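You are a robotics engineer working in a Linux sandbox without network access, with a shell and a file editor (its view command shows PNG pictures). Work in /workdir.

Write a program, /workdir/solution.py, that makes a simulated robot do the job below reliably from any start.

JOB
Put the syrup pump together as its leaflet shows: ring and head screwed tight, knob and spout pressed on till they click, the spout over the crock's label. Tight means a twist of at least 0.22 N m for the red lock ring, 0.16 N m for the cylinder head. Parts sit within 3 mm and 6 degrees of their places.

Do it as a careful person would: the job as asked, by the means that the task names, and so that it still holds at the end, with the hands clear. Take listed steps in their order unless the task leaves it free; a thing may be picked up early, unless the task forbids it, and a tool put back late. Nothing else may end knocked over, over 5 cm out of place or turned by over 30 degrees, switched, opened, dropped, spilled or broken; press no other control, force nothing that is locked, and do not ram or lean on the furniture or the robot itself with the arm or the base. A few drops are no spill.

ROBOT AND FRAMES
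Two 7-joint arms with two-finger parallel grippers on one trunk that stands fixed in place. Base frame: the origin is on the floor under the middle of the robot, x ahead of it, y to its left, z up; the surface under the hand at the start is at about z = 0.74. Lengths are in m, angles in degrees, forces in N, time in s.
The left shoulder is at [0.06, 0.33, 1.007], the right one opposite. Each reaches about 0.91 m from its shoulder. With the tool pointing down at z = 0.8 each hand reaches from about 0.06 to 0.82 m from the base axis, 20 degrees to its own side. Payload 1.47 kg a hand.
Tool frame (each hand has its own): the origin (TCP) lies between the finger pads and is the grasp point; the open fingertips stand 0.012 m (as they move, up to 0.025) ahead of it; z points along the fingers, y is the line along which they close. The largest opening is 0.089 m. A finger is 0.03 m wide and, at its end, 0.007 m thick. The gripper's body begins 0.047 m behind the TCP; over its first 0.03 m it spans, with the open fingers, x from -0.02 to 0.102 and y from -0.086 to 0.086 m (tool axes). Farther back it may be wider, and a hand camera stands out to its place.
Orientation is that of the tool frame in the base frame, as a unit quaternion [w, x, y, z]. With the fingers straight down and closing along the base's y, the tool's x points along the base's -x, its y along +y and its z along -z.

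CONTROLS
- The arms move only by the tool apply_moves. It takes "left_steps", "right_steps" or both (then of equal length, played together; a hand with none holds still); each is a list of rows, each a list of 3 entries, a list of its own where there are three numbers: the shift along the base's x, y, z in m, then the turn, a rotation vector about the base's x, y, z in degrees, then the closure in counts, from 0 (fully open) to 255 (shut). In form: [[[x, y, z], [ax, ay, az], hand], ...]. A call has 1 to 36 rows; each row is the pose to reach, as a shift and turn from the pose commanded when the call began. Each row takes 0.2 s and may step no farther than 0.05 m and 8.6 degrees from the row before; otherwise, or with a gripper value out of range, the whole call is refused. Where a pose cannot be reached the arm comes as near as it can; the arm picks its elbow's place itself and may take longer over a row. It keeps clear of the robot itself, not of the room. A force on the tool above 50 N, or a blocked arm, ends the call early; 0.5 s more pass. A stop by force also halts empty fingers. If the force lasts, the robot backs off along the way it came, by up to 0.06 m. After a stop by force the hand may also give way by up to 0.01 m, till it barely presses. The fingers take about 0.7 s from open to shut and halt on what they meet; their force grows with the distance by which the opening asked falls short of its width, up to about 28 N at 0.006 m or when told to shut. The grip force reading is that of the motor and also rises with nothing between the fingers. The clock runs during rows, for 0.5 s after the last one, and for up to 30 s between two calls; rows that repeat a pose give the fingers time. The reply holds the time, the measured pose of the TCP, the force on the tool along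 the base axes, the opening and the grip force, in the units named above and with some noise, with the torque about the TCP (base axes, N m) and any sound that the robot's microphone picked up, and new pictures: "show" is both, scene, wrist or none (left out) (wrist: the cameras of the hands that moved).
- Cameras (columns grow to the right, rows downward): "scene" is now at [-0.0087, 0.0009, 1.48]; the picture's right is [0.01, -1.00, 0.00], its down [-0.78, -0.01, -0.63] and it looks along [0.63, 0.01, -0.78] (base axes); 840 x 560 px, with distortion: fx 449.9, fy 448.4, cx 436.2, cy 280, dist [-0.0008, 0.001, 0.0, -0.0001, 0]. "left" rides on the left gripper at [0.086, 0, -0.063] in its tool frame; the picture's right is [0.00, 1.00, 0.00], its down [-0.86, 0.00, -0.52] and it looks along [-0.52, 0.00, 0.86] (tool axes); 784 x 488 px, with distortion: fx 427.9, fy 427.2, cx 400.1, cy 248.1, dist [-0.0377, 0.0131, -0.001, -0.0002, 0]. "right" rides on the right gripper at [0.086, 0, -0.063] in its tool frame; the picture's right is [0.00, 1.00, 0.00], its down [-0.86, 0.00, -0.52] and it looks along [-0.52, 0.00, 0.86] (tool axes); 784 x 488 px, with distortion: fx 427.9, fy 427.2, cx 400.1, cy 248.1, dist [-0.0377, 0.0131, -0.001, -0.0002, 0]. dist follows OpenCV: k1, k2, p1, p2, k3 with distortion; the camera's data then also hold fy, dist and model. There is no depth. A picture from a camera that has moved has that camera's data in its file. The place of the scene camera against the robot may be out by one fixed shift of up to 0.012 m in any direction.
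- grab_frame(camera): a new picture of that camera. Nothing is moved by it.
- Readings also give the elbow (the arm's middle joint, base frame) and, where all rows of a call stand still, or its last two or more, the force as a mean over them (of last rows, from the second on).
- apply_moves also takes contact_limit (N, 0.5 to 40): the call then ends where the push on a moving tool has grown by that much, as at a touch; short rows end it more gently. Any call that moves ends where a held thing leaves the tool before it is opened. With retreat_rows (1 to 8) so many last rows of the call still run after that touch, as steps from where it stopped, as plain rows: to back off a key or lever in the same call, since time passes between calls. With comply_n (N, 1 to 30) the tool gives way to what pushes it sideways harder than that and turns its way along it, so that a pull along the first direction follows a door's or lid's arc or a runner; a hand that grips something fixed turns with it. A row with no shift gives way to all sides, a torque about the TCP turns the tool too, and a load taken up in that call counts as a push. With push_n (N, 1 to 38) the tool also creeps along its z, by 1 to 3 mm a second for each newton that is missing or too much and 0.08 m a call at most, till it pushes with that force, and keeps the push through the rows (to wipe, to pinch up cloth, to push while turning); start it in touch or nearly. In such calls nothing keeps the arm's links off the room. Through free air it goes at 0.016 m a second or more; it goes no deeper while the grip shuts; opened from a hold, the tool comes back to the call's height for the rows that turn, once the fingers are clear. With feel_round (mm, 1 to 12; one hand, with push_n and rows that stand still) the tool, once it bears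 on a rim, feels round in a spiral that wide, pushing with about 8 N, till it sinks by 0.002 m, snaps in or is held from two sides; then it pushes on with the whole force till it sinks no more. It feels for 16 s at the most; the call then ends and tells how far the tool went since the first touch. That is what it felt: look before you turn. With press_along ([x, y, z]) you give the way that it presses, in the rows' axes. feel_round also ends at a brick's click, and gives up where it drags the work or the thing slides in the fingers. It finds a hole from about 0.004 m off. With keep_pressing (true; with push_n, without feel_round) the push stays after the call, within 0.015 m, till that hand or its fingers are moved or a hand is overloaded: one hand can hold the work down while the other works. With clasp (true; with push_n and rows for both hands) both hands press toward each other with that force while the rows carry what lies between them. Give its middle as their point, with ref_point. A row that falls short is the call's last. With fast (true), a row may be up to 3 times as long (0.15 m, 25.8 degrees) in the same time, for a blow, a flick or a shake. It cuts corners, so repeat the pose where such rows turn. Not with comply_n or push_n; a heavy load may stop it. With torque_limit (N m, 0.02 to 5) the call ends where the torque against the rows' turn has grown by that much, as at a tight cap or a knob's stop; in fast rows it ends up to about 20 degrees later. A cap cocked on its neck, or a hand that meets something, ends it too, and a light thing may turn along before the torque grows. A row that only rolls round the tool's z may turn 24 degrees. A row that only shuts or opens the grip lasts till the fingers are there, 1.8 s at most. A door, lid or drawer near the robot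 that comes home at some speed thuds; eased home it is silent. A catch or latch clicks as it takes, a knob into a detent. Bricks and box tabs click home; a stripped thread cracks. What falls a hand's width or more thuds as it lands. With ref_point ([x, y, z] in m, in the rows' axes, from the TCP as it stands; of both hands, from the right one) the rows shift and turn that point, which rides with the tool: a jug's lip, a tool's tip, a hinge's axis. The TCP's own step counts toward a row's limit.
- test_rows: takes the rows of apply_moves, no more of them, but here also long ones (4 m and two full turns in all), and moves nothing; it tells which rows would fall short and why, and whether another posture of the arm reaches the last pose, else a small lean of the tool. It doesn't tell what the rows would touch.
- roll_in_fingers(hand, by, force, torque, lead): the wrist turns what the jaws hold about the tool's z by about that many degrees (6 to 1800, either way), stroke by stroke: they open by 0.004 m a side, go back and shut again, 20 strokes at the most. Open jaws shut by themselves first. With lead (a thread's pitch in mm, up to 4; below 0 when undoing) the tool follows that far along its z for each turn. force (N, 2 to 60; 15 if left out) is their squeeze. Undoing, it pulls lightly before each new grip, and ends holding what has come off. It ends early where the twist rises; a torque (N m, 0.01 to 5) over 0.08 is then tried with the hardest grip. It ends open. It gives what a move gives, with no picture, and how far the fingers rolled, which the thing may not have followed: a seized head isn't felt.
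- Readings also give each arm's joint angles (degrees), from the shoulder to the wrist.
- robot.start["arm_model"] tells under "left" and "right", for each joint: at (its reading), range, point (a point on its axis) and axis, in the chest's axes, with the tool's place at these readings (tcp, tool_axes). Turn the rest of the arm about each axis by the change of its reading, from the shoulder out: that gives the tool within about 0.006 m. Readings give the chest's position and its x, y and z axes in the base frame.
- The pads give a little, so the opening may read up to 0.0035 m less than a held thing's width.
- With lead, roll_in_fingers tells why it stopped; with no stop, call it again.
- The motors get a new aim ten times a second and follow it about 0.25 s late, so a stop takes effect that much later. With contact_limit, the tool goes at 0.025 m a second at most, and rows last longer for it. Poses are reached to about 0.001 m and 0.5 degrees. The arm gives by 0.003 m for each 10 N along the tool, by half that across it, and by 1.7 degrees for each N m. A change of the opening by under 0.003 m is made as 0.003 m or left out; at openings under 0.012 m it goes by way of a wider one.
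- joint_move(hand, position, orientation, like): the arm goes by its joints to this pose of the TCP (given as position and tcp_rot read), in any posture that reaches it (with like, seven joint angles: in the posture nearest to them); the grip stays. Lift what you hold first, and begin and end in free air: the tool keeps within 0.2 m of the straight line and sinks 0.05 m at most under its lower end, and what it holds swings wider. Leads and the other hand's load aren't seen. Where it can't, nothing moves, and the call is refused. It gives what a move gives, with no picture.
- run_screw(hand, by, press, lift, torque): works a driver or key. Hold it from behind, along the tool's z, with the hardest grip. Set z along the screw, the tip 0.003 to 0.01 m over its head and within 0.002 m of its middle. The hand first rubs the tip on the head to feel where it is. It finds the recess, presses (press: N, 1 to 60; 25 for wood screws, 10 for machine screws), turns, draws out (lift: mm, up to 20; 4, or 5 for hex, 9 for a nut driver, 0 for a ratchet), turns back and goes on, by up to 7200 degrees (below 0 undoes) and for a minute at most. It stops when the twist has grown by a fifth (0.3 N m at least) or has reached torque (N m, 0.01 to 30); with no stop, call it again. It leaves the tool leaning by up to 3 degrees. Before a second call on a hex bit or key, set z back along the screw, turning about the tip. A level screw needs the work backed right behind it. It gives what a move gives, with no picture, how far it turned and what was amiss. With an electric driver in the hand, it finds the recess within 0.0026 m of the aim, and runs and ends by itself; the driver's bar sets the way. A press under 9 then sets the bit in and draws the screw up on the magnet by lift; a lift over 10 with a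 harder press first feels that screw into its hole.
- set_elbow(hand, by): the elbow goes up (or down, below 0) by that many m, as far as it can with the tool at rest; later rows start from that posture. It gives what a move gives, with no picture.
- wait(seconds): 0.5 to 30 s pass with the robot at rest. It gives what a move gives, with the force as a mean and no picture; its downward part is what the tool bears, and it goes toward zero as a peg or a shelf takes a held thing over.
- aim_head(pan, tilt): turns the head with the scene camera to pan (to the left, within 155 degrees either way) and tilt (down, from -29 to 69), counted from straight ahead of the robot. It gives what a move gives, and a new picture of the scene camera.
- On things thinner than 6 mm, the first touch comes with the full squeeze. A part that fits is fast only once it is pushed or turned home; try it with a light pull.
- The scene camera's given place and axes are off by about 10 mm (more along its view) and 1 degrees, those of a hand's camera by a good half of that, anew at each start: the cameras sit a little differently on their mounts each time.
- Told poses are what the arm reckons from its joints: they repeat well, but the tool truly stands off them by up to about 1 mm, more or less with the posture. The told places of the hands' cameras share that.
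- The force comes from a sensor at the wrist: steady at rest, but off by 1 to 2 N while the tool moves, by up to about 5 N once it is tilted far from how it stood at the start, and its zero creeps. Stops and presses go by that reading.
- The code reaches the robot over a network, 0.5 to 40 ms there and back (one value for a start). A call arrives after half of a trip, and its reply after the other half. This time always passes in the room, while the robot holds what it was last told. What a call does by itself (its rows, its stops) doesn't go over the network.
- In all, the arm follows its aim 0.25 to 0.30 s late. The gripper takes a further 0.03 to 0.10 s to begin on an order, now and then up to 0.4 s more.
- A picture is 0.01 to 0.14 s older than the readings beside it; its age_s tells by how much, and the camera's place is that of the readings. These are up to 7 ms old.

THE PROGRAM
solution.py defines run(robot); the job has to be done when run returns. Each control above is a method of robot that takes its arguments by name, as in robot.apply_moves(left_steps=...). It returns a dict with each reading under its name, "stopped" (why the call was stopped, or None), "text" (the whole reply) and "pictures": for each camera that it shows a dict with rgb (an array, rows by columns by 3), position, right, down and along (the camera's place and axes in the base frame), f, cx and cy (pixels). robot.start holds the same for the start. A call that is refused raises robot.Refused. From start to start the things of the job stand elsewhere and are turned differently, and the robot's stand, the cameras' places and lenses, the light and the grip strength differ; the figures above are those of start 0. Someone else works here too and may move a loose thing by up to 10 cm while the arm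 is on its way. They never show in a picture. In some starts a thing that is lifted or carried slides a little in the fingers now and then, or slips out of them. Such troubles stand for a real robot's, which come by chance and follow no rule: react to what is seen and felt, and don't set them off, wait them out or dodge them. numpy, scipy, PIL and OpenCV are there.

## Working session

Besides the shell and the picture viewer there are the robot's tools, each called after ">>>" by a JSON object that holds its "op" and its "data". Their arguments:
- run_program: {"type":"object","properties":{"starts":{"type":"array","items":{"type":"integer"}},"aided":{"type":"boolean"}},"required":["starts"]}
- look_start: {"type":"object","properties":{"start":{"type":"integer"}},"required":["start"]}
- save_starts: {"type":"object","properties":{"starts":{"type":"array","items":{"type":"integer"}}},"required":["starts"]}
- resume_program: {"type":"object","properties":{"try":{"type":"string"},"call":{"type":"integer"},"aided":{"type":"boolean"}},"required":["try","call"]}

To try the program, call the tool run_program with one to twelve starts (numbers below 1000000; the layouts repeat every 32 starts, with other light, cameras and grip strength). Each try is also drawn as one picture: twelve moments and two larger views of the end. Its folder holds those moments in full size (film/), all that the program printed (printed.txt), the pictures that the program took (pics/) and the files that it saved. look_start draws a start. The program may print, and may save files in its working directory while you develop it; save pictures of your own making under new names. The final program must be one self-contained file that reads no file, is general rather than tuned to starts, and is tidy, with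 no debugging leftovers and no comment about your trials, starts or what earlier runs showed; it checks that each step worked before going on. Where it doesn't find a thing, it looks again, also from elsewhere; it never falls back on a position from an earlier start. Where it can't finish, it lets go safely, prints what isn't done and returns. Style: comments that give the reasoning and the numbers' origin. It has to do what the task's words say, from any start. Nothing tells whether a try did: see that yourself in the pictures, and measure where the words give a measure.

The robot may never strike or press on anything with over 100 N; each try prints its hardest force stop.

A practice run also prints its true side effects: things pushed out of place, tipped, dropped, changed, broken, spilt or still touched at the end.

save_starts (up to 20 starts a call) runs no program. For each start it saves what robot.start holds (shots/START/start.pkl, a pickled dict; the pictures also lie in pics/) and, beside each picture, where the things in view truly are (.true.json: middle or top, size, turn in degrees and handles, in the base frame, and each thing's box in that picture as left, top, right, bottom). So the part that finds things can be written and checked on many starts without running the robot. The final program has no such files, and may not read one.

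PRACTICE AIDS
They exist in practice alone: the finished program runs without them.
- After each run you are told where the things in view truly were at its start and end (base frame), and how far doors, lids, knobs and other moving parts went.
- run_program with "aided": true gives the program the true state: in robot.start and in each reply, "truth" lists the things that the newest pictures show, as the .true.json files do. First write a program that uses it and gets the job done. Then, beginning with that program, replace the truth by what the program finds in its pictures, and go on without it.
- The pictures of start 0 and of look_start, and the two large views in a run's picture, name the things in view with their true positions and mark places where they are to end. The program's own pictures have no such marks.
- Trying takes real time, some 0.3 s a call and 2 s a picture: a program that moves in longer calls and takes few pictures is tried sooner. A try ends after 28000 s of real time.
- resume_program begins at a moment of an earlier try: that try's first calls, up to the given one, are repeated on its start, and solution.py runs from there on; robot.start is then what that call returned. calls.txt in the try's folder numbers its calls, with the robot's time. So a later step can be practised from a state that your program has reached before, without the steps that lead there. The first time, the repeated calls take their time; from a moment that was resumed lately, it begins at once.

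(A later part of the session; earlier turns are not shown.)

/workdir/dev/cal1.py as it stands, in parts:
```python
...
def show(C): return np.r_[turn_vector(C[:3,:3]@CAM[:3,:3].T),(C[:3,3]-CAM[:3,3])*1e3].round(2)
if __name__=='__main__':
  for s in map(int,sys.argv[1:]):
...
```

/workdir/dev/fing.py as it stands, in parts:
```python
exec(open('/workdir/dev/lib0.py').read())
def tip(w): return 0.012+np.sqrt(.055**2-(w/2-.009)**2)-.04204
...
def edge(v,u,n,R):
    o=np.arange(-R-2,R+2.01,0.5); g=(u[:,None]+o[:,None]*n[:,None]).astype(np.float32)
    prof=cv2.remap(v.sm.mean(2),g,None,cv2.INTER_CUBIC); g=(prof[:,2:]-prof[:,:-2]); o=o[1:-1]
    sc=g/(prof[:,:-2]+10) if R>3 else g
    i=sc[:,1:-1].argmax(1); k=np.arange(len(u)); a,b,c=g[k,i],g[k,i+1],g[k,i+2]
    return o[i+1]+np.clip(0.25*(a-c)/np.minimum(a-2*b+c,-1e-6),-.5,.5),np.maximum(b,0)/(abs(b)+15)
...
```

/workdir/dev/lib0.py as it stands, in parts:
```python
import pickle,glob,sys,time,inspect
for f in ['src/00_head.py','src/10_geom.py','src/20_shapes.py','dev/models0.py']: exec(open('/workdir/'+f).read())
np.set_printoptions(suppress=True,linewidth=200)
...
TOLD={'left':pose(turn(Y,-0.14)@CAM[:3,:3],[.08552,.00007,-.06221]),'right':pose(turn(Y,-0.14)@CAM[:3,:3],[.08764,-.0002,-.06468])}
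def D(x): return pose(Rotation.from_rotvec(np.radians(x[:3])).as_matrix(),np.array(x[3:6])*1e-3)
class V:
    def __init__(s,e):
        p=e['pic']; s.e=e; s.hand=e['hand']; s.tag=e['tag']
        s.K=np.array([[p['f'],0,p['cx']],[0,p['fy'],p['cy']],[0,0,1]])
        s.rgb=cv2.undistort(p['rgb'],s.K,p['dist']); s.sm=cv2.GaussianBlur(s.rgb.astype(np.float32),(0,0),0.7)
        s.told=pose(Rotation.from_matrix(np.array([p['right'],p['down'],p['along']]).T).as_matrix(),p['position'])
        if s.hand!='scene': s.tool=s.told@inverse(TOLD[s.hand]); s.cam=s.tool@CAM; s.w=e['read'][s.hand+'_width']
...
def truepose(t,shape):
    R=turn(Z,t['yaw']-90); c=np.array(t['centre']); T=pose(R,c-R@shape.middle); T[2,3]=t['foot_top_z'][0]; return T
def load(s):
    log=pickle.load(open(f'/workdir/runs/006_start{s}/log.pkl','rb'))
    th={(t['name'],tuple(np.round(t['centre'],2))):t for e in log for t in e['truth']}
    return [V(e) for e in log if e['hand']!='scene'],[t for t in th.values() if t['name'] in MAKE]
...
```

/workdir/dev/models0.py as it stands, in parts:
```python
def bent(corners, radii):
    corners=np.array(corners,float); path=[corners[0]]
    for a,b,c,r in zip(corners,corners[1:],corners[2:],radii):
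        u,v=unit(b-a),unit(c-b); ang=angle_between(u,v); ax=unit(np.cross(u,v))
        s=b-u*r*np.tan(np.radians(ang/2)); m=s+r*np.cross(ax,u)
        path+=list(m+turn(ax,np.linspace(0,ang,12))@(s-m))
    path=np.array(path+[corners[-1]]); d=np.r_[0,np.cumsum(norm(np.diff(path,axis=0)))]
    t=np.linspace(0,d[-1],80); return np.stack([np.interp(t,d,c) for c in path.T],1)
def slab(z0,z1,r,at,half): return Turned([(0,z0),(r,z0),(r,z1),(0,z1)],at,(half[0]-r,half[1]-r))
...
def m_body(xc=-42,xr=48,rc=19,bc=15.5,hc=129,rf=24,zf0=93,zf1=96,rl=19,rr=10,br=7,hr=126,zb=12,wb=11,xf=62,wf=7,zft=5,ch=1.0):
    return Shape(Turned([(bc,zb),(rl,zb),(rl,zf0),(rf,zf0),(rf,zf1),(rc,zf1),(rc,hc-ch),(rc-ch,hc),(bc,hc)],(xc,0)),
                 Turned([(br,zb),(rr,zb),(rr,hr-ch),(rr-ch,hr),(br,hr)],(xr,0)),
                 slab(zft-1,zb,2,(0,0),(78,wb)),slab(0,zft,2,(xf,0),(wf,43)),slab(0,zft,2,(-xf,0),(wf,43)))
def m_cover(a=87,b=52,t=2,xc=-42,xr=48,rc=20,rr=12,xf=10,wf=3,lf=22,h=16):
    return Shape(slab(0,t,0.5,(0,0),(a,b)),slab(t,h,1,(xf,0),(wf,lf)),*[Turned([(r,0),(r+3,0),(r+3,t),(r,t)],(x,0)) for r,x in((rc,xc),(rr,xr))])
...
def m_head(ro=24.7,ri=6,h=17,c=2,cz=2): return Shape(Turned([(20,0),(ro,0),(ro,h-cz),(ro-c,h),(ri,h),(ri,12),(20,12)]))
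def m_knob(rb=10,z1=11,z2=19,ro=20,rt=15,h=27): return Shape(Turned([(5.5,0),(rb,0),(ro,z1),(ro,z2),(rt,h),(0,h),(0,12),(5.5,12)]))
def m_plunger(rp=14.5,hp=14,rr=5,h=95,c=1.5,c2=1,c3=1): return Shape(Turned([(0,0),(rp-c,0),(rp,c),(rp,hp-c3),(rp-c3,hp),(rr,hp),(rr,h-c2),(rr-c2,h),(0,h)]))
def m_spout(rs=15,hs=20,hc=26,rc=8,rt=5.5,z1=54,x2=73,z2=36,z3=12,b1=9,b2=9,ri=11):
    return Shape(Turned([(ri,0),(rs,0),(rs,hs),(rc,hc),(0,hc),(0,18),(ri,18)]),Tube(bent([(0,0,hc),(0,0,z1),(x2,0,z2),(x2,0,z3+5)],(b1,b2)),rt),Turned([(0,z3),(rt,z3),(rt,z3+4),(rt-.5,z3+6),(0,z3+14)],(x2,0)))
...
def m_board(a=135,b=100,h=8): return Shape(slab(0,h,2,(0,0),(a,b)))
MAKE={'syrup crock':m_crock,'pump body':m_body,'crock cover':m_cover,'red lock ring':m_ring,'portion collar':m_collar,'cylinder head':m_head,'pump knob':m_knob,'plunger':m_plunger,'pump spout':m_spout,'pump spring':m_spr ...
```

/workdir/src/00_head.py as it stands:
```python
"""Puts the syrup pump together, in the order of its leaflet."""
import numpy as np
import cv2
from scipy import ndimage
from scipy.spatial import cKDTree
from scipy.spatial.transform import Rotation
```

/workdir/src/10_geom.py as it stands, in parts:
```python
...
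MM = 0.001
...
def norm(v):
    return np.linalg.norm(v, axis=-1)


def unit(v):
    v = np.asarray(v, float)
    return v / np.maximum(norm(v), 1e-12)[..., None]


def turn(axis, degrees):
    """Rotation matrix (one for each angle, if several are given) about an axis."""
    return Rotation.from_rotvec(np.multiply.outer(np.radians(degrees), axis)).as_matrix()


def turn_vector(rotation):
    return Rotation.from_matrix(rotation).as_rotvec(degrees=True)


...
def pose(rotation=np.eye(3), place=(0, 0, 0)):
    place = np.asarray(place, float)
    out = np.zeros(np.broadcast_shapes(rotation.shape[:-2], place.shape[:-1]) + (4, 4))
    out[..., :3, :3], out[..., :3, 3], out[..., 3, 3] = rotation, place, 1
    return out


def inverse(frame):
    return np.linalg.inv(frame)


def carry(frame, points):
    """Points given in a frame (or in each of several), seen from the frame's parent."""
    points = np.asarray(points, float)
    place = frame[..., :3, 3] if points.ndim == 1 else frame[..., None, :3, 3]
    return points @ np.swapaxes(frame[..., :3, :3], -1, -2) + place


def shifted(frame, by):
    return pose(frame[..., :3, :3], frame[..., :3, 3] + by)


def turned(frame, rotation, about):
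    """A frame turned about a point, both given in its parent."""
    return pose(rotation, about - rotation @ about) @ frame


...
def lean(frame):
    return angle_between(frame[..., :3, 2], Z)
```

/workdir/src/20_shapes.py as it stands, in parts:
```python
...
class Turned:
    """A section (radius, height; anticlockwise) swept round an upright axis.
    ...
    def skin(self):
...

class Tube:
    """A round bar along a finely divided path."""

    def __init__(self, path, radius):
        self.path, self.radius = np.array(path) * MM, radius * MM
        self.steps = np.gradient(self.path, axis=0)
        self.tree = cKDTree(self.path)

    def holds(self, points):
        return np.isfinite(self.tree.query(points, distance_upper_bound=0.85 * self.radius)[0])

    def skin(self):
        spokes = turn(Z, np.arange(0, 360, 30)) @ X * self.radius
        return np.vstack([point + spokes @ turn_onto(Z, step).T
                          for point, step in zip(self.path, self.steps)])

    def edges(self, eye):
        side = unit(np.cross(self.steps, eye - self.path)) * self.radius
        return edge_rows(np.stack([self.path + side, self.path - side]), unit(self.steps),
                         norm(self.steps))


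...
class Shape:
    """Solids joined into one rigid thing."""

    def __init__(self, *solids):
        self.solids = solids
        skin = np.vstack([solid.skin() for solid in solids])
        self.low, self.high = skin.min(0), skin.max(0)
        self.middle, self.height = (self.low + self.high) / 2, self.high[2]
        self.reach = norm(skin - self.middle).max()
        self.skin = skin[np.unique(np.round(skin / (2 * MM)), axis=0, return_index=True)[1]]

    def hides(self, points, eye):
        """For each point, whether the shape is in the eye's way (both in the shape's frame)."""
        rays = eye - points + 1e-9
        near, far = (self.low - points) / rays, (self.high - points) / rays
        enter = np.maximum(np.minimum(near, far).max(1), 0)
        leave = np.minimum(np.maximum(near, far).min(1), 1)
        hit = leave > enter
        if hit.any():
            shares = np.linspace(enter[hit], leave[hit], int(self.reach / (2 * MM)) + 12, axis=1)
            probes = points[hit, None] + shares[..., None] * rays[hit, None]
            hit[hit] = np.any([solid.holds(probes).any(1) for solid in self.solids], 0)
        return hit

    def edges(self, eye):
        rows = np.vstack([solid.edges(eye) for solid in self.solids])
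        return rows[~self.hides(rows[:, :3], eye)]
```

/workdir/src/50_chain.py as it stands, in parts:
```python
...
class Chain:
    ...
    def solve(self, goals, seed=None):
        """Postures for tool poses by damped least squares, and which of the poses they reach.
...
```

View /workdir/dev/a.png

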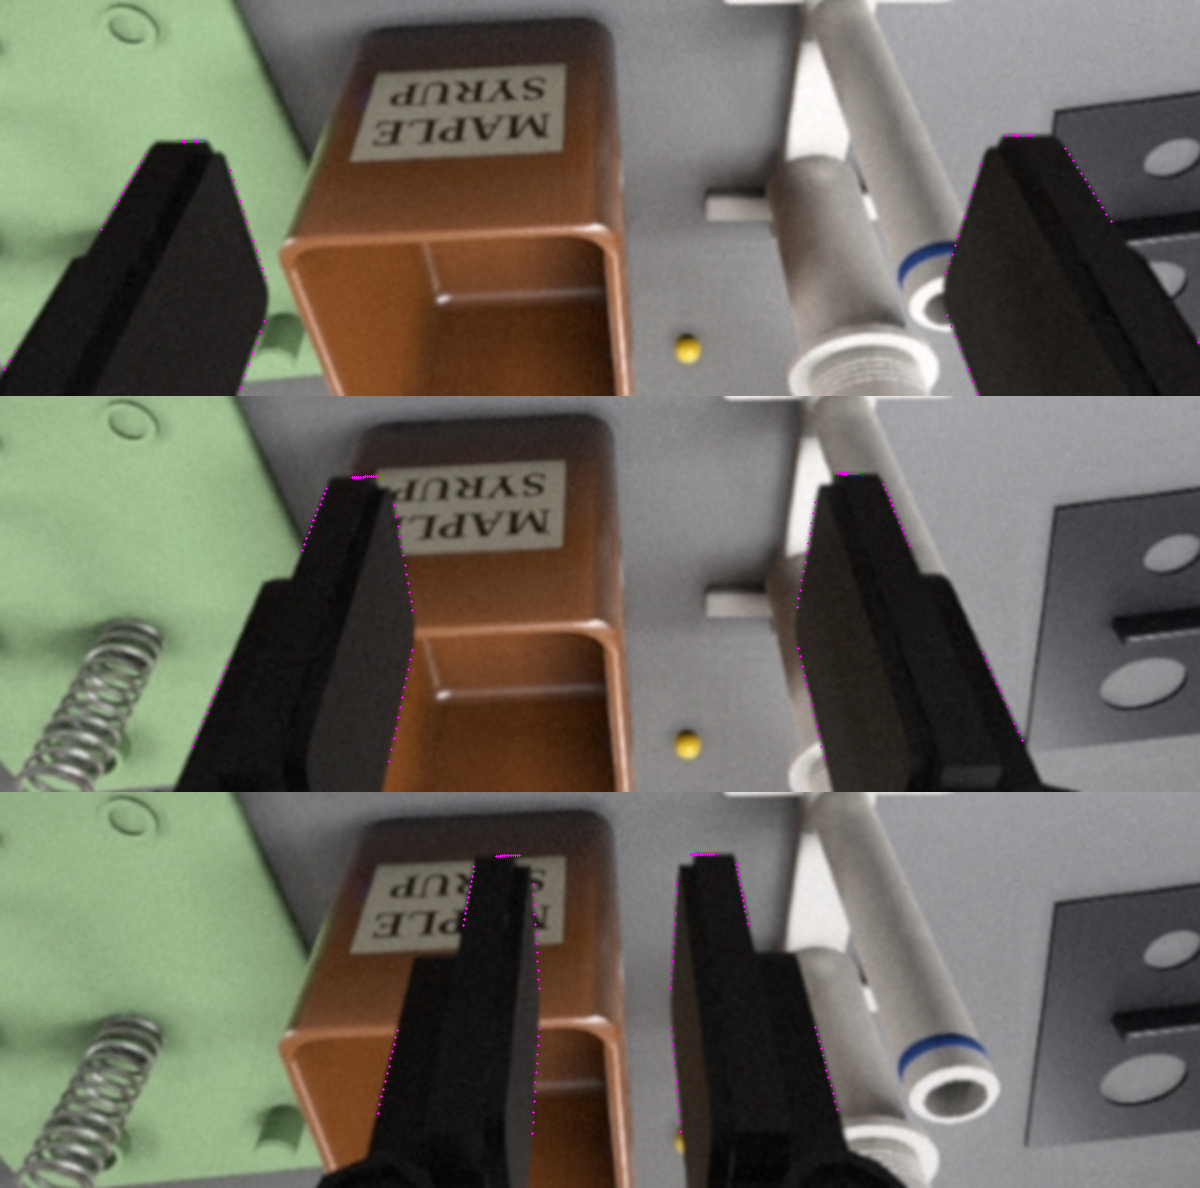

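```bash
cd /workdir; export OMP_NUM_THREADS=1 OPENBLAS_NUM_THREADS=1
cat > src/28_hand.py <<'E'
# ---------------------------------------------------------------------------------------------
# The hand, in its tool frame (figures from the robot's description)
# ---------------------------------------------------------------------------------------------

WIDEST = 0.0889
CAMERA = pose(turn(Y, -31) @ turn(Z, 90), [0.086, 0, -0.063])  # its nominal place


def fingertip(opening):
    """How far the fingertips stand ahead of the TCP: they swing on 55 mm links."""
    return np.sqrt(0.055 ** 2 - (opening / 2 - 0.009) ** 2) - 0.030


def finger_boxes(opening):
    """Both fingers as boxes (low, high): the thin end, the thicker shank and the knuckle."""
    one = np.array([[[-16, 0, -19], [16, 7, 0]], [[-16, 0, -37], [16, 14, -19]],
                    [[-14, 2, -68], [14, 34, -37]]]) * MM + [0, opening / 2, fingertip(opening)]
    return np.vstack([one, np.sort(one * [1, -1, 1], axis=1)])


def hand_boxes(opening):
    """The fingers, the palm, the body behind it, the camera and the wrist's housing."""
    rest = [[[-22, -52, -80], [22, 52, -47]], [[-38, -50, -150], [38, 50, -80]],
            [[66, -16, -90], [106, 16, -60]], [[38, -8, -120], [90, 8, -80]],
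            [[-45, -45, -290], [45, 45, -150]]]
    return np.vstack([finger_boxes(opening), np.array(rest) * MM])


def box_corners(box):
    return np.stack(np.meshgrid(*box.T), -1).reshape(-1, 3)


def gap_to_boxes(points, boxes):
    """Distance of points from the nearest of some boxes; below zero inside one."""
    beyond = abs(points[..., None, :] - boxes.mean(1)) - np.ptp(boxes, axis=1) / 2
    return (norm(np.maximum(beyond, 0)) + np.minimum(beyond.max(-1), 0)).min(-1)


E
cat > src/30_view.py <<'E'
# ---------------------------------------------------------------------------------------------
# Pictures, and fitting shapes to their edges
# ---------------------------------------------------------------------------------------------

def told_camera(picture):
    axes = np.transpose([picture['right'], picture['down'], picture['along']])
    return pose(Rotation.from_matrix(axes).as_matrix(), picture['position'])


def sample(image, pixels):
    return cv2.remap(image, pixels.astype(np.float32), None, cv2.INTER_CUBIC)


def disc(radius):
    return cv2.getStructuringElement(cv2.MORPH_ELLIPSE, (2 * int(radius) + 1,) * 2)


class View:
    """A picture, freed of distortion, with the pose of its camera."""

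    def __init__(self, picture, camera, tool=None, opening=None):
        self.focal = np.array([picture['f'], picture['fy']])
        self.centre = np.array([picture['cx'], picture['cy']])
        lens = np.vstack([np.c_[np.diag(self.focal), self.centre], Z])
        self.rgb = cv2.undistort(picture['rgb'], lens, np.asarray(picture['dist'], float))
        self.camera, self.eye, self.tool, self.opening = camera, camera[:3, 3], tool, opening
        self.open = np.pad(np.ones(np.array(self.rgb.shape[:2]) - 10, np.uint8), 5)
        if tool is not None:
            for box in finger_boxes(opening):
                self.blind(carry(tool, box_corners(box + [[-0.7 * MM], [0.7 * MM]])))

    def blind(self, points):
        """Leaves out the part of the picture that these points span."""
        cv2.fillConvexPoly(self.open, cv2.convexHull(self.project(points).astype(np.int32)), 0)

    def project(self, points):
        local = (points - self.eye) @ self.camera[:3, :3]
        return local[..., :2] / np.maximum(local[..., 2:], 0.01) * self.focal + self.centre

    def scale(self, points):
        """Pixels for each metre across the view, at these points."""
        return self.focal[0] / np.maximum((points - self.eye) @ self.camera[:3, 2], 0.01)

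    def at(self, image, pixels):
        """The values of an image of this view at the nearest pixels."""
        index = np.clip(pixels + 0.5, 0, np.array(self.open.shape[::-1]) - 1).astype(int)
        return image[index[..., 1], index[..., 0]]

    def sees(self, points, others=()):
        """Which points are in the picture, and hidden by none of the other (shape, pose)."""
        seen = self.at(self.open, self.project(points)) > 0
        for shape, frame in others:
            back = inverse(frame)
            seen[seen] = ~shape.hides(carry(back, points[seen]), carry(back, self.eye))
        return seen

    def across(self, points, directions):
        """The normals, in the picture, of edges that run in these directions."""
        along = self.project(points + directions * 1e-4) - self.project(points)
        return unit(along)[:, ::-1] * [1, -1]

    def outline(self, shape, frame, others=()):
        """The visible edges of a shape: points, normals in the picture and lengths in pixels."""
        rows = shape.edges(carry(inverse(frame), self.eye))
        rows = rows[self.sees(carry(frame, rows[:, :3]), others)]
        points, directions = carry(frame, rows[:, :3]), rows[:, 3:6] @ frame[:3, :3].T
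        ends = self.project(points + directions * rows[:, 6:])
        return points, self.across(points, directions), norm(ends - self.project(points))

    def rates(self, points, normals, about):
        """Pixels that edges move for a turn (degrees) about a point and for a shift (mm)."""
        slope = np.sum(normals * (self.project(points) - self.centre) / self.focal, 1)
        shift = np.c_[normals, -slope] @ self.camera[:3, :3].T * self.scale(points)[:, None]
        return np.c_[np.radians(np.cross(points - about, shift)), shift * MM]

    @cached_property
    def gradient(self):
        """Change per pixel of each colour, to the right and downward.

        The square root evens out the contrast between dark and bright parts of the picture.
        """
        image = np.sqrt(cv2.GaussianBlur(self.rgb.astype(np.float32), (0, 0), 0.7) + 8) * 23
        return [cv2.Scharr(image, -1, *order) / 32 for order in ((1, 0), (0, 1))]

    @cached_property
    def grain(self):
        """The gradient that noise alone gives; most of any picture is plain surface."""
        return np.quantile(norm(self.gradient[0][::4, ::4]), 0.4) + 0.2

    def edges_near(self, points, normals, radius, signs=0):
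        """Offset (pixels) and clearness (0 to 1) of the likeliest edge along each normal.

        Where a sign is given, only an edge that gets brighter that way along the normal counts.
        """
        offsets = np.arange(-np.ceil(radius) - 0.5, np.ceil(radius) + 0.6, 0.5)
        pixels = self.project(points)[:, None] + offsets[:, None] * normals[:, None]
        right, down = (sample(part, pixels) for part in self.gradient)
        nx, ny = normals.T[..., None, None]
        across = right * nx + down * ny
        strength = norm(across)
        clear = np.maximum(strength - 1.5 * norm(right * ny - down * nx) - 1.5 * self.grain, 0)
        clear *= across.sum(-1) * np.reshape(signs, (-1, 1)) >= 0
        clear = (clear / (clear + 5))[:, 1:-1]
        before, here, after = strength[:, :-2], strength[:, 1:-1], strength[:, 2:]
        clear *= (here > before) & (here >= after)
        best = np.arange(len(points)), np.argmax(clear * np.exp(-(offsets[1:-1] / radius) ** 2), 1)
        peak = (before - after)[best] / np.minimum((before - 2 * here + after)[best], -1e-6) / 4
        return np.where(clear[best] > 0, offsets[best[1] + 1] + peak, 0), clear[best]


def fit(shape, guess, views, slack, reach=6, others=(), axes=np.eye(3)):
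    """Moves a shape until its edges lie on those of the views. Gives the pose and the match.

    slack is the expected error of the guess about (degrees) and along (mm) the given axes;
    reach is how far (mm) edges are looked for at first. The match is the share of the outline
    that lies on a clear edge.
    """
    frame, moved, match = guess, np.zeros(6), 0
    stiffness = 1 / np.square(slack, dtype=float)
    for distance in np.geomspace(reach, 0.7, 3 + int(2 * np.log2(reach + 1))) * MM:
        middle = carry(frame, shape.middle)
        square, pull, found, whole = np.diag(stiffness), -stiffness * moved, 0, 30
        for view in views:
            points, normals, lengths = view.outline(shape, frame, others)
            if len(points) == 0:
                continue
            radius = max(distance * view.scale(middle), 2)
            offsets, clear = view.edges_near(points, normals, radius, shape.sign)
            # Errors along an edge go together: some 8 pixels of it count as one measurement.
            spread = 0.3 * radius
            weights = lengths / 8 * clear / (spread ** 2 + offsets ** 2)
            rates = view.rates(points, normals, middle) @ np.kron(np.eye(2), axes)
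            square += rates.T @ (rates * weights[:, None])
            pull += rates.T @ (weights * offsets)
            found += lengths @ (clear * np.exp(-(offsets / (0.8 * radius)) ** 2))
            whole += lengths.sum()
        step = np.linalg.solve(square, pull)
        moved += step
        frame = shifted(turned(frame, turn(axes @ step[:3], 1), middle), axes @ step[3:] * MM)
        match = found / whole
    return frame, match


# The straight edges that outline a finger for its own camera, in mm from the middle of the
# pad's end (x, y outward, z): two ends, and the side on which the background lies.
FINGER_EDGES = np.array([[[16.0, 7.0, -15.0], [16.0, 7.0, -5.0], [1, 1, 0]],
                         [[-14.55, 0.1, -21.0], [-14.55, 0.1, -6.0], [-1, -1, 0]],
                         [[-10.0, 0.1, -1.8], [10.0, 0.1, -1.8], [0, -1, 1]],
                         [[15.65, 2.2, -2.65], [15.65, 6.0, -2.65], [1, 0, 1]],
                         [[7.95, 14.0, -33.0], [7.95, 14.0, -20.0], [1, 1, 0]]]) * MM


def camera_in_tool(shots):
    """Where a hand's camera truly sits, from (picture, opening) of its own black fingers.

    Gives that pose and the share of the fingers' edges that were found where it puts them.
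    """
    count = 12
    line = np.linspace(FINGER_EDGES[:, 0], FINGER_EDGES[:, 1], count, axis=1).reshape(-1, 3)
    directions = np.repeat(unit(FINGER_EDGES[:, 1] - FINGER_EDGES[:, 0]), count, 0)
    outside = np.repeat(FINGER_EDGES[:, 2], count, 0)

    def finger_edges(camera):
        for picture, opening in shots:
            view = View(picture, camera)
            for side in np.array([[1, 1, 1], [1, -1, 1]]):
                points = (line + [0, opening / 2, fingertip(opening)]) * side
                normals = view.across(points, directions * side)
                away = view.project(points + outside * side) - view.project(points)
                yield view, points, normals * np.sign(np.sum(normals * away, 1))[:, None]

    # The camera may be 15 mm off: first try all shifts for dark inside and bright outside.
    shifts = np.mgrid[-18:18:25j, -18:18:25j, -18:18:25j].reshape(3, -1).T * MM
    contrast = 0
    for view, points, normals in finger_edges(CAMERA):
        light = np.log(cv2.GaussianBlur(view.rgb.max(2), (0, 0), 1.5) + 10.0)
        pixels = view.project(points[::2] - shifts[:, None])
        step = view.at(light, pixels + 5 * normals[::2]) - view.at(light, pixels - 5 * normals[::2])
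        contrast = contrast + np.tanh(2 * step).sum(1)
    camera = shifted(CAMERA, shifts[np.argmax(contrast)])
    for radius in (7, 5, 4, 3, 2, 2):
        rows = [np.c_[view.rates(points, normals, camera[:3, 3]),
                      np.transpose(view.edges_near(points, normals, radius, 1))][view.sees(points)]
                for view, points, normals in finger_edges(camera)]
        rates, offsets, clear = np.split(np.vstack(rows), [6, 7], 1)
        weights = clear ** 2 / np.hypot(0.25 * radius, offsets)
        step = -np.linalg.lstsq(rates * weights, offsets * weights, rcond=None)[0][:, 0]
        camera = shifted(turned(camera, turn(step[:3], 1), camera[:3, 3]), step[3:] * MM)
    return camera, np.mean((clear > 0.3) & (abs(offsets) < 0.7))


E
sed -i 's/^import numpy as np/from functools import cached_property\n\nimport numpy as np/' src/00_head.py
python3 - <<'E'
import re
s=open('/workdir/src/20_shapes.py').read()
s=s.replace('''    """Solids joined into one rigid thing."""

''','''    """Solids joined into one rigid thing."""

    sign = 0  # either side of an edge may be the brighter one

''')
s=s.replace('''class Tube:''','''class Pierced(Turned):
    """A plate with round holes, each given as (x, radius)."""

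    def __init__(self, half, thickness, holes):
        super().__init__([(0, 0), (0.5, 0), (0.5, thickness), (0, thickness)],
                         half=np.subtract(half, 0.5))
        self.holes = np.array(holes) * MM
        # A ring lines each hole; its outer corner is buried in the plate and never shows.
        self.linings = [Turned([(r, 0), (r + 4, thickness / 2), (r, thickness)], (x, 0))
                        for x, r in holes]

    def holds(self, points):
        clear = [norm(points[..., :2] - [x, 0]) > r + 0.4 * MM for x, r in self.holes]
        return super().holds(points) & np.all(clear, 0)

    def edges(self, eye):
        rims = np.vstack([lining.edges(eye) for lining in self.linings])
        buried = np.isclose(rims[:, 2], self.section[-1, 1] / 2)
        return np.vstack([super().edges(eye), rims[~buried]])


class Tube:''')
open('/workdir/src/20_shapes.py','w').write(s)
s=open('/workdir/dev/lib0.py').read().replace("'src/20_shapes.py',","'src/20_shapes.py','src/28_hand.py','src/30_view.py',"); open('/workdir/dev/lib0.py','w').write(s)
E
cat > dev/t.py <<'E'
exec(open('/workdir/dev/lib0.py').read())
f=lambda E:np.r_[turn_vector(E[:3,:3]),E[:3,3]*1e3].round(2)
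FC={}
for run in sorted(glob.glob('runs/00[56]*')):
    s=int(run.split('start')[1]); log=pickle.load(open(run+'/log.pkl','rb'))
    for h in('left','right'):
        sh=[(e['pic'],e['read'][h+'_width']) for e in log if e['hand']==h and e['tag']=='finger' and e['read'][h+'_width']>0.015]
        t0=time.time(); C,q=camera_in_tool(sh[:-1]); FC[s,h]=C
        print(s,h,round(q,2),f(C@inverse(pickle.load(open(f'dev/cal_{s}.pkl','rb'))[h][0])) if s>4 else f(C@inverse(CAMERA)),round(time.time()-t0,1))
pickle.dump(FC,open('dev/fc.pkl','wb'))
E
python3 dev/t.py
```

```text
0 left 0.93 [-0.25 -0.69 -0.49  1.21 -5.08 -2.16] 1.1
0 right 0.9 [-0.41 -0.34  0.18 -2.43 -0.78  0.72] 1.1
4 left 0.81 [ 0.13 -0.48 -0.19 -3.34 -3.91  9.19] 0.9
4 right 0.9 [-0.15 -0.25 -0.43  0.57 -2.23  2.32] 0.9
12 left 0.86 [ 0.01  0.1   0.12  0.17 -0.22 -0.45] 0.7
12 right 0.83 [ 0.15 -0.43  0.19 -0.45  0.18  2.23] 0.6
13 left 0.94 [ 0.01  0.06  0.04  0.2  -0.23 -0.82] 0.5
13 right 0.95 [ 0.09  0.01  0.12  0.06 -0.27 -1.02] 0.5
14 left 0.85 [ 0.02 -0.11  0.23  0.15 -0.26 -0.37] 0.5
14 right 0.89 [ 0.21 -0.19  0.14  0.    0.07  1.99] 0.5
18 left 0.9 [ 0.12  0.17  0.12  0.05  0.17 -0.4 ] 0.5
18 right 0.92 [ 0.08  0.03  0.25 -0.3   0.33  1.  ] 0.5
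20 left 0.96 [-0.04  0.07 -0.    0.14 -0.25  0.06] 0.5
20 right 0.89 [ 0.27 -0.23  0.17  0.63  0.11 -1.  ] 0.5
27 left 0.91 [ 0.1   0.1  -0.   -0.26  0.36 -0.59] 0.5
27 right 0.85 [-0.03 -0.11 -0.09  6.83 -1.33 -4.61] 0.5
29 left 0.89 [ 0.01 -0.15  0.09 -0.17 -0.17 -0.15] 0.6
29 right 0.8 [ 0.49 -0.01  0.26 -2.67 -0.12  5.18] 0.6
30 left 0.95 [-0.01  0.31  0.11 -0.03 -0.16 -0.34] 0.6
30 right 0.92 [-0.33  0.25 -0.06  6.31  0.37 -0.79] 0.5
```

```bash
cd /workdir; export OMP_NUM_THREADS=1 OPENBLAS_NUM_THREADS=1
cat > dev/r004.py <<'E'
import json
FC=pickle.load(open('dev/fc.pkl','rb')); TR=pickle.load(open('dev/truth.pkl','rb'))
def v4(n):
    f=glob.glob(f'runs/004_start0/pics/{n:03d}_*.png')[0]; p=json.load(open(f[:-3]+'json')); p['rgb']=cv2.imread(f)[:,:,::-1].copy(); h=f.split('_')[-1][:-4]
    tool=told_camera(p)@inverse(TOLD[h]); return View(p,tool@FC[0,h],tool,0.0887)
def rect(v,o,ex,ez,x0,x1,z0,z1,k):
    xs=np.arange(x0,x1,1/k); zs=np.arange(z1,z0,-1/k); P=o+(xs[None,:,None]*ex+zs[:,None,None]*ez)*1e-3
    im=sample(v.rgb,v.project(P)); im=(255*(im/255.)**0.75).astype(np.uint8)[:,:,::-1].copy()
    for x in range(int(np.ceil(x0/5))*5,x1,5):
        for z in range(int(np.ceil(z0/5))*5,z1,5):
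            cv2.circle(im,(int((x-x0)*k),int((z1-z)*k)),2 if x%10==0 and z%10==0 else 1,(0,0,255),-1)
    for z in range(int(np.ceil(z0/10))*10,z1,10): cv2.putText(im,str(z),(2,int((z1-z)*k)+4),0,.4,(0,255,255))
    for x in range(int(np.ceil(x0/10))*10,x1,10): cv2.putText(im,str(x),(int((x-x0)*k)-8,12),0,.4,(0,255,255))
    return im
def side(v,o,*a): return rect(v,o,unit(np.cross(o-v.eye,Z)),Z,*a)
E
cat > dev/t.py <<'E'
exec(open('/workdir/dev/lib0.py').read()); exec(open('/workdir/dev/r004.py').read())
PAR=pickle.load(open('dev/par.pkl','rb')); SH={n:f(**PAR.get(n,{})) for n,f in MAKE.items()}
th={t['name']:t for t in TR[0]}
UP=[.01,.01,3,5,5,.3]
T,m=fit(SH['pump body'],truepose(th['pump body'],SH['pump body']),[v4(10),v4(13),v4(15)],UP); print(T[:3,3],m)
a=rect(v4(15),T[:3,3],T[:3,0],Z,-85,85,-10,140,5)
T,m=fit(SH['pump knob'],truepose(th['pump knob'],SH['pump knob']),[v4(40),v4(47)],UP); print(T[:3,3],m)
b=side(v4(40),T[:3,3],-30,30,-15,45,6)
T,m=fit(SH['plunger'],truepose(th['plunger'],SH['plunger']),[v4(40),v4(47),v4(19),v4(21)],[5]*6); print(T[:3,3],m,lean(T))
c=rect(v4(40),T[:3,3],unit(np.cross(T[:3,3]-v4(40).eye,T[:3,2])),T[:3,2],-22,22,-15,110,6)
v=v4(43); o=np.array([0.535,-0.257,0.7525]); d=rect(v,o,turn(Z,18)@-X,turn(Z,18)@Y,-56,54,-35,30,6)
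T,m=fit(SH['cylinder head'],truepose(th['cylinder head'],SH['cylinder head']),[v4(36),v4(10),v4(23)],UP); print(T[:3,3],m)
e=side(v4(36),T[:3,3],-30,30,-25,47,5)
out=np.hstack([a,c,np.vstack([np.hstack([b,e]),d])]); cv2.imwrite('dev/a.png',out)
E
python3 dev/t.py
```

```text
[0.59004449 0.20433335 0.74000128] 0.5133918685024055
[ 0.57358997 -0.09878894  0.74811775] 0.69568071684946
[ 0.51369815 -0.05185597  0.74945309] 0.5242300294635297 5.301984854295523
[0.46012547 0.05914248 0.74028678] 0.646726698557379
```

View /workdir/dev/a.png

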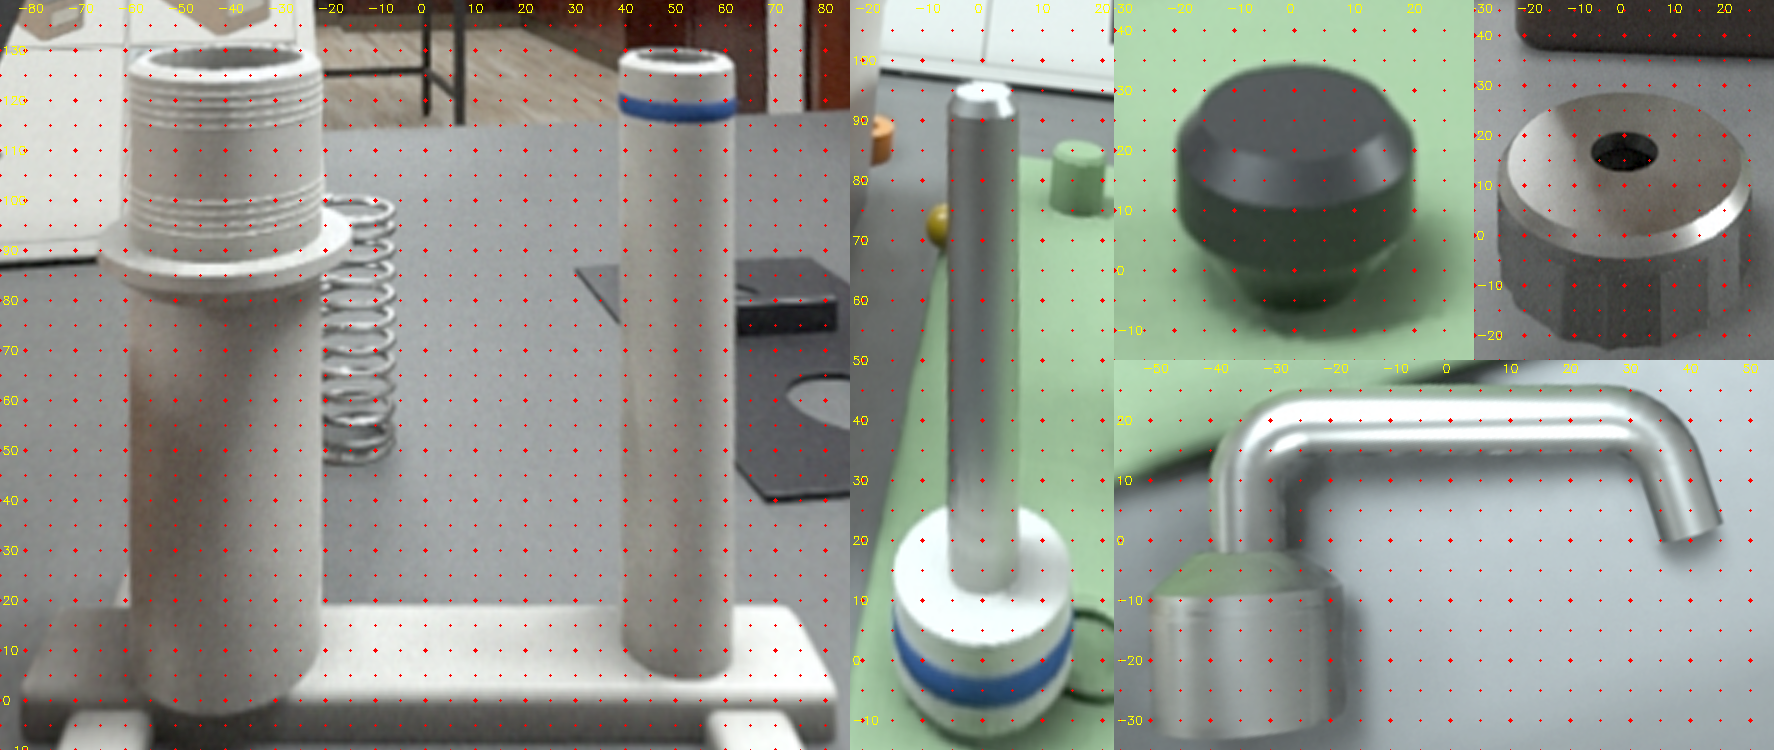

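```bash
cd /workdir; export OMP_NUM_THREADS=1 OPENBLAS_NUM_THREADS=1
python3 - <<'E'
import re
s=open('/workdir/dev/models0.py').read()
def rep(name,new):
    global s
    s=re.sub(r'def %s\(.*?(?=\ndef )'%name,lambda m:new,s,flags=re.S,count=1)
rep('m_body','''def m_body(xc=-40.5,xr=49.5,rc=19,bc=15.3,hc=128.7,rf=25,zf0=91.5,zf1=95,rr=11,br=7.5,hr=128,zb=11,zb0=3,wb=12,xf=61,wf=7,zft=5,ch=1.2,ch2=1.2,lb=78):
    return Shape(Turned([(bc,zb),(rc,zb),(rc,zf0),(rf,zf0),(rf,zf1),(rc,zf1),(rc,hc-2*ch),(rc-ch,hc),(bc,hc)],(xc,0)),
                 Turned([(br,zb),(rr,zb),(rr,hr-2*ch2),(rr-ch2,hr),(br,hr)],(xr,0)),
                 slab(zb0,zb,2,(0,0),(lb,wb)),slab(0,zft,2,(xf,0),(wf,43)),slab(0,zft,2,(-xf,0),(wf,43)))''')
rep('m_cover','''def m_cover(a=87,b=52,t=2,xc=-41,xr=49,rc=20.5,rr=12.8,xf=11.8,wf=3,lf=21.5,h=16):
    return Shape(Pierced((a,b),t,[(xc,rc),(xr,rr)]),slab(t,h,1,(xf,0),(wf,lf)))''')
rep('m_knob','def m_knob(rb=9.5,rn=10.5,zn=5,z1=12,z2=21,ro=19.8,rt=14,h=27): return Shape(Turned([(6,0),(rb,0),(rn,zn),(ro,z1),(ro,z2),(rt,h),(0,h),(0,12),(6,12)]))')
rep('m_head','def m_head(ro=24.7,ri=6.6,h=17,c=1.7,cz=1.7,zi=12): return Shape(Turned([(20,0),(ro,0),(ro,h-cz),(ro-c,h),(ri,h),(ri,zi),(20,zi)]))')
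rep('m_plunger','def m_plunger(rp=14.5,hp=15,rr=5.7,h=95,c=1,c2=1.5): return Shape(Turned([(0,0),(rp-c,0),(rp,2*c),(rp,hp),(rr,hp),(rr,h-2*c2),(rr-c2,h),(0,h)]))')
rep('m_spout','''def m_spout(rs=15,hs=21,hc=28,rc=8,rt=5.5,z1=50.5,x2=68,x3=74,z3=32,b1=9,b2=9,ri=11.5):
    return Shape(Turned([(ri,0),(rs,0),(rs,hs),(rc,hc),(0,hc),(0,18),(ri,18)]),Tube(bent([(0,0,hc),(0,0,z1),(x2,0,z1),(x3,0,z3)],(b1,b2)),rt))''')
open('/workdir/dev/models0.py','w').write(s)
E
cat > dev/shape2.py <<'E'
exec(open('/workdir/dev/lib0.py').read()); exec(open('/workdir/dev/r004.py').read())
PAR={'syrup crock':{'w':5}}; SH={n:f(**PAR.get(n,{})) for n,f in MAKE.items()}
DATA={0:([v4(n) for n in (10,13,15,19,21,23,26,28,32,34,36,40,43,45,47,50)],TR[0])}
for v in DATA[0][0]: v.hand='left' if v.eye[1]>0 else 'right'
for s in (12,14,18,30,13,20,27):
    log=pickle.load(open(f'/workdir/runs/006_start{s}/log.pkl','rb')); vs=[]
    for e in log:
        if e['tag'] in('finger','scene'): continue
        h=e['hand']; tool=told_camera(e['pic'])@inverse(TOLD[h]); v=View(e['pic'],tool@FC[s,h],tool,0.0887); v.hand=h; vs.append(v)
    DATA[s]=(vs,TR[s]); del log
def cases(name,nv=5,extra=()):
    out=[]; sh=SH[name]
    for s,T in [(s,truepose(t,sh)) for s in DATA for t in DATA[s][1] if t['name']==name and t['tilt']<=3]+list(extra):
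            vs,th=DATA[s]
            oth=[(SH[o['name']],truepose(o,SH[o['name']])) for o in th if o['name']!=name and o['name'] in('syrup crock','pump body')]
            c=[v for v in vs if v.sees(carry(T,sh.skin[::30]),oth).mean()>0.85]
            c.sort(key=lambda v:norm(v.eye-T[:3,3]))
            c=[v for v in c if v.hand==c[0].hand]
            if len(c)>=2: out.append([T,c[:nv],oth,s])
    return out
def refit(name,free,sched=(8,5,4,3,2,2),fix=True,extra=()):
    f=MAKE[name]; par={k:p.default for k,p in inspect.signature(f).parameters.items()}; par.update(PAR.get(name,{}))
    cs=cases(name,extra=extra); K=len(free)
    for c in cs: c[0]=fit(SH[name],c[0],c[1],[.01,.01,3,5,5,.3] if fix else [5]*6,4,c[2])[0]
    for R in sched:
        sh=f(**par); alt=[f(**{**par,k:par[k]+0.1}) for k in free]; N=K+6*len(cs); H=np.eye(N)*1.0; g=np.zeros(N); rs=[]
        for i,(T,vs,oth,s) in enumerate(cs):
            for v in vs:
                P,n,w=v.outline(sh,T,oth); p=carry(inverse(T),P); u=v.project(P); d,q=v.edges_near(P,n,R); w=w/3*q/(1+(d/(0.3*R))**2); rs.append(d[q>.3]); J=[]
                for a in alt:
                    r=np.vstack([so.edges(carry(inverse(T),v.eye)) for so in a.solids]); ds,j=cKDTree(r[:,:3]).query(p)
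                    J.append(np.where(ds<0.00025,((v.project(carry(T,r[j,:3]))-u)*n).sum(1)*10,0))
                J=np.c_[np.array(J).T,v.rates(P,n,T[:3,3])]; ix=np.r_[0:K,K+6*i:K+6*i+6]
                H[np.ix_(ix,ix)]+=J.T@(J*w[:,None]); g[ix]+=J.T@(w*d)
            if fix: ix=K+6*i+np.array([0,1,5]); H[ix,ix]+=[1e7,1e7,300]
        x=np.linalg.solve(H,g)
        for k,dx in zip(free,x): par[k]=round(float(par[k]+dx),2)
        for i,c in enumerate(cs): y=x[K+6*i:K+6*i+6]; c[0]=shifted(turned(c[0],turn(y[:3],1),c[0][:3,3]),y[3:]*1e-3)
    print(name,{k:par[k] for k in free},'res',np.median(abs(np.concatenate(rs))).round(2),'z',[round(float(c[0][2,3]*1e3-740),1) for c in cs],flush=True)
    PAR[name]=par; SH[name]=f(**par)
    for c in cs:
        for v in c[1]: v.__dict__.pop('gradient',None)
    return cs
if __name__=='__main__':
  for n,fr in [('syrup crock','a b w r h'),('pump body','xc xr rc bc hc rf zf0 zf1 rr br hr zb zb0 wb xf wf zft ch ch2 lb'),('crock cover','a b t xc xr rc rr xf wf lf'),('red lock ring','ro ri'),('portion collar','ro ri'),('cylinder head','ro ri c cz zi'),('pump knob','z1 z2 ro rt'),('plunger','rp hp rr c2 h'),('large valve ball','r'),('small valve ball','r')]:
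    refit(n,fr.split(),sched=(4,3,2,2))
E
time python3 dev/shape2.py
```

```text
syrup crock {'a': 84.93, 'b': 49.92, 'w': 5.04, 'r': 12.32, 'h': 99.78} res 0.54 z [0.2, -0.2, 1.0, 0.6, -0.1, 1.2, 1.2, 1.1]
pump body {'xc': -40.13, 'xr': 50.06, 'rc': 19.0, 'bc': 15.21, 'hc': 128.57, 'rf': 25.17, 'zf0': 93.4, 'zf1': 93.63, 'rr': 10.96, 'br': 7.74, 'hr': 128.64, 'zb': 9.85, 'zb0': 8.58, 'wb': 12.71, 'xf': 60.29, 'wf': 7.49, 'zft': 5.28, 'ch': 0.85, 'ch2': 0.48, 'lb': 77.92} res 0.54 z [0.4, 0.2, 0.9, 0.5, 0.1, 1.0, -0.3, 1.1]
crock cover {'a': 87.22, 'b': 52.13, 't': 1.79, 'xc': -40.24, 'xr': 49.88, 'rc': 19.87, 'rr': 11.91, 'xf': 11.93, 'wf': 3.24, 'lf': 21.69} res 0.43 z [0.1, -0.0, 1.1, -0.0, -0.7, 1.0, -0.3, 0.5]
red lock ring {'ro': 27.63, 'ri': 19.44} res 0.55 z [0.5, -0.6, 0.7, -0.1, -0.6, 0.3, 0.8, 0.2]
portion collar {'ro': 13.04, 'ri': 6.65} res 0.4 z [0.4, 8.2, 8.8, 0.1, -0.1, 8.0, 7.5, 0.6, -0.0, -0.7, 8.6, 1.0, 0.7]
cylinder head {'ro': 24.73, 'ri': 6.52, 'c': 1.68, 'cz': 2.72, 'zi': 13.98} res 0.48 z [0.4, -0.1, 0.1, 0.1, -1.1, 0.6, -0.3, 0.2]
pump knob {'z1': 11.67, 'z2': 21.57, 'ro': 19.86, 'rt': 15.99} res 0.45 z [8.4, -0.2, 0.3, 0.2, 1.3, 8.6]
plunger {'rp': 14.77, 'hp': 15.15, 'rr': 5.89, 'c2': 1.32, 'h': 94.9} res 0.45 z [7.8, 0.8, 8.7]
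large valve ball {'r': 9.29} res 0.4 z [0.1, -0.4, -0.3, -0.2, -0.6, 0.5, 8.4, 0.1]
small valve ball {'r': 6.26} res 0.47 z [8.1, 8.5, 0.2, 8.1, -0.2, 8.1, 8.4, 0.1]
real	0m55.463s
user	0m53.709s
sys	0m3.417s
```

```bash
cd /workdir; export OMP_NUM_THREADS=1 OPENBLAS_NUM_THREADS=1
cat > dev/cal2.py <<'E'
exec(open('/workdir/dev/lib0.py').read()); exec(open('/workdir/dev/r004.py').read())
PAR={'syrup crock':dict(w=5),'pump body':dict(xc=-40,xr=50,bc=15.2,hc=128.6,zf0=92,zf1=94.5,br=7.7,hr=128.6,zb=10,zb0=2,wb=12.7,xf=60.3,wf=7.5,ch=.9,ch2=.6),'crock cover':dict(xc=-40,xr=50,rc=20,rr=12,xf=12,lf=22),'red lock ring':dict(ro=27.6,ri=19.45),'portion collar':dict(ri=6.6),'cylinder head':dict(ri=6.5,zi=14,cz=2),'pump knob':dict(z2=21.5,rt=16,ro=20),'plunger':dict(rp=14.7,rr=5.9,c2=1.3),'small valve ball':dict(r=6.35)}
SH={n:f(**PAR.get(n,{})) for n,f in MAKE.items()}
USE=['syrup crock','red lock ring','portion collar','large valve ball','small valve ball','crock cover','cylinder head','pump body','pump knob']
f=lambda E:np.r_[turn_vector(E[:3,:3]),E[:3,3]*1e3].round(2)
def bundle(vs,things,C,sched):
    obs=[t for t in things if t['tilt']==0 and t['name'] in USE]
    T0=[truepose(t,SH[t['name']]) for t in obs]; Ts=[T.copy() for T in T0]
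    for R in sched:
        N=6+6*len(obs); H=np.zeros((N,N)); g=np.zeros(N); rs=[]
        for v in vs:
            v.camera=v.tool@C; v.eye=v.camera[:3,3]
            for i,t in enumerate(obs):
                sh=SH[t['name']]
                if not v.sees(carry(Ts[i],sh.skin[::20])).any(): continue
                P,n,w=v.outline(sh,Ts[i],[(SH[o['name']],Ts[j]) for j,o in enumerate(obs) if j!=i and o['name'] in('syrup crock','pump body')])
                if len(P)<10: continue
                d,q=v.edges_near(P,n,R); w=w/3*q/(1+(d/(0.3*R))**2)*min(1,150/len(P))**.5; rs.append(d[q>0.4])
                J=np.c_[-v.rates(P,n,v.tool[:3,3])@np.kron(np.eye(2),v.tool[:3,:3]),v.rates(P,n,Ts[i][:3,3])@np.kron(np.eye(2),Ts[i][:3,:3])]
                ix=np.r_[0:6,6+6*i:12+6*i]; H[np.ix_(ix,ix)]+=J.T@(J*w[:,None]); g[ix]+=J.T@(w*d)
        H/=10; g/=10
        for i in range(len(obs)):
            x=f(inverse(Ts[i])@T0[i]); k=1/np.array([.002,.002,1,1,1,0.1])**2*(R/2)**2; ix=np.arange(6+6*i,12+6*i)
            H[ix,ix]+=k; g[ix]+=k*x
        x=np.linalg.solve(H+1e-3*np.eye(N),g); C=D(x[:6])@C; Ts=[T@D(x[6+6*i:12+6*i]) for i,T in enumerate(Ts)]
    return C,np.median(abs(np.concatenate(rs))),np.mean([T[:3,3]-U[:3,3] for T,U in zip(Ts,T0)],0)*1e3
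if __name__=='__main__':
  for s in map(int,sys.argv[1:]):
    log=pickle.load(open(f'/workdir/runs/006_start{s}/log.pkl','rb')); out={}
    for h in('left','right'):
        vs=[]
        for e in log:
            if e['hand']==h and e['tag']!='finger': tool=told_camera(e['pic'])@inverse(TOLD[h]); vs.append(View(e['pic'],tool@FC[s,h],tool,0.0887))
        C,m,off=bundle(vs,TR[s],FC[s,h],(5,4,3,3,2,2)); out[h]=C
        print(s,h,f(FC[s,h]@inverse(C)),round(m,2),off.round(1),flush=True)
    pickle.dump(out,open(f'dev/cal2_{s}.pkl','wb'))
E
(python3 dev/cal2.py 12 14 18 29 > dev/o1.txt & python3 dev/cal2.py 30 13 20 27 > dev/o2.txt; wait); cat dev/o1.txt dev/o2.txt
```

```text
12 left [ 0.    0.08  0.13  0.21 -0.24 -0.36] 0.58 [-0.6  0.7  0. ]
12 right [ 0.02 -0.06  0.11  0.02 -0.08 -0.88] 0.43 [0.8 0.3 0. ]
14 left [ 0.01 -0.1   0.21  0.19 -0.31 -0.7 ] 0.52 [ 0.4  0.1 -0. ]
14 right [ 0.04  0.08  0.14  0.04 -0.22 -0.66] 0.38 [ 0.2 -0.  -0. ]
18 left [ 0.09  0.13  0.12  0.2   0.13 -0.65] 0.48 [ 0.1 -0.4 -0. ]
18 right [ 0.06  0.06  0.02 -0.19  0.23  0.13] 0.45 [ 1.2 -0.7  0. ]
29 left [ 0.02 -0.17  0.06  0.12 -0.1  -0.47] 0.49 [ 0.  -0.3 -0. ]
29 right [ 0.29  0.37  0.27 -0.01 -0.1  -0.36] 0.62 [ 0.3 -0.4  0. ]
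30 left [-0.01  0.3   0.12  0.09 -0.21 -0.67] 0.43 [ 0.   0.3 -0. ]
30 right [ 0.23  0.35  0.34  0.02 -0.16 -0.24] 0.38 [ 0.2 -0.1  0. ]
13 left [ 0.03  0.08  0.06  0.12 -0.08 -1.07] 0.47 [ 0.3 -0.4  0. ]
13 right [ 0.07 -0.01  0.13  0.06 -0.14 -0.62] 0.45 [ 0.1  0.2 -0. ]
20 left [ 0.    0.09 -0.    0.04 -0.04  0.14] 0.4 [-0.9  0.  -0. ]
20 right [ 0.2  -0.14  0.15  0.08 -0.09 -0.9 ] 0.45 [0.4 0.2 0. ]
27 left [ 0.07  0.07 -0.01 -0.05  0.06 -0.92] 0.49 [ 0.4  0.  -0. ]
27 right [ 0.15  0.01  0.04  0.1   0.1  -0.93] 0.39 [0.1 0.  0. ]
```

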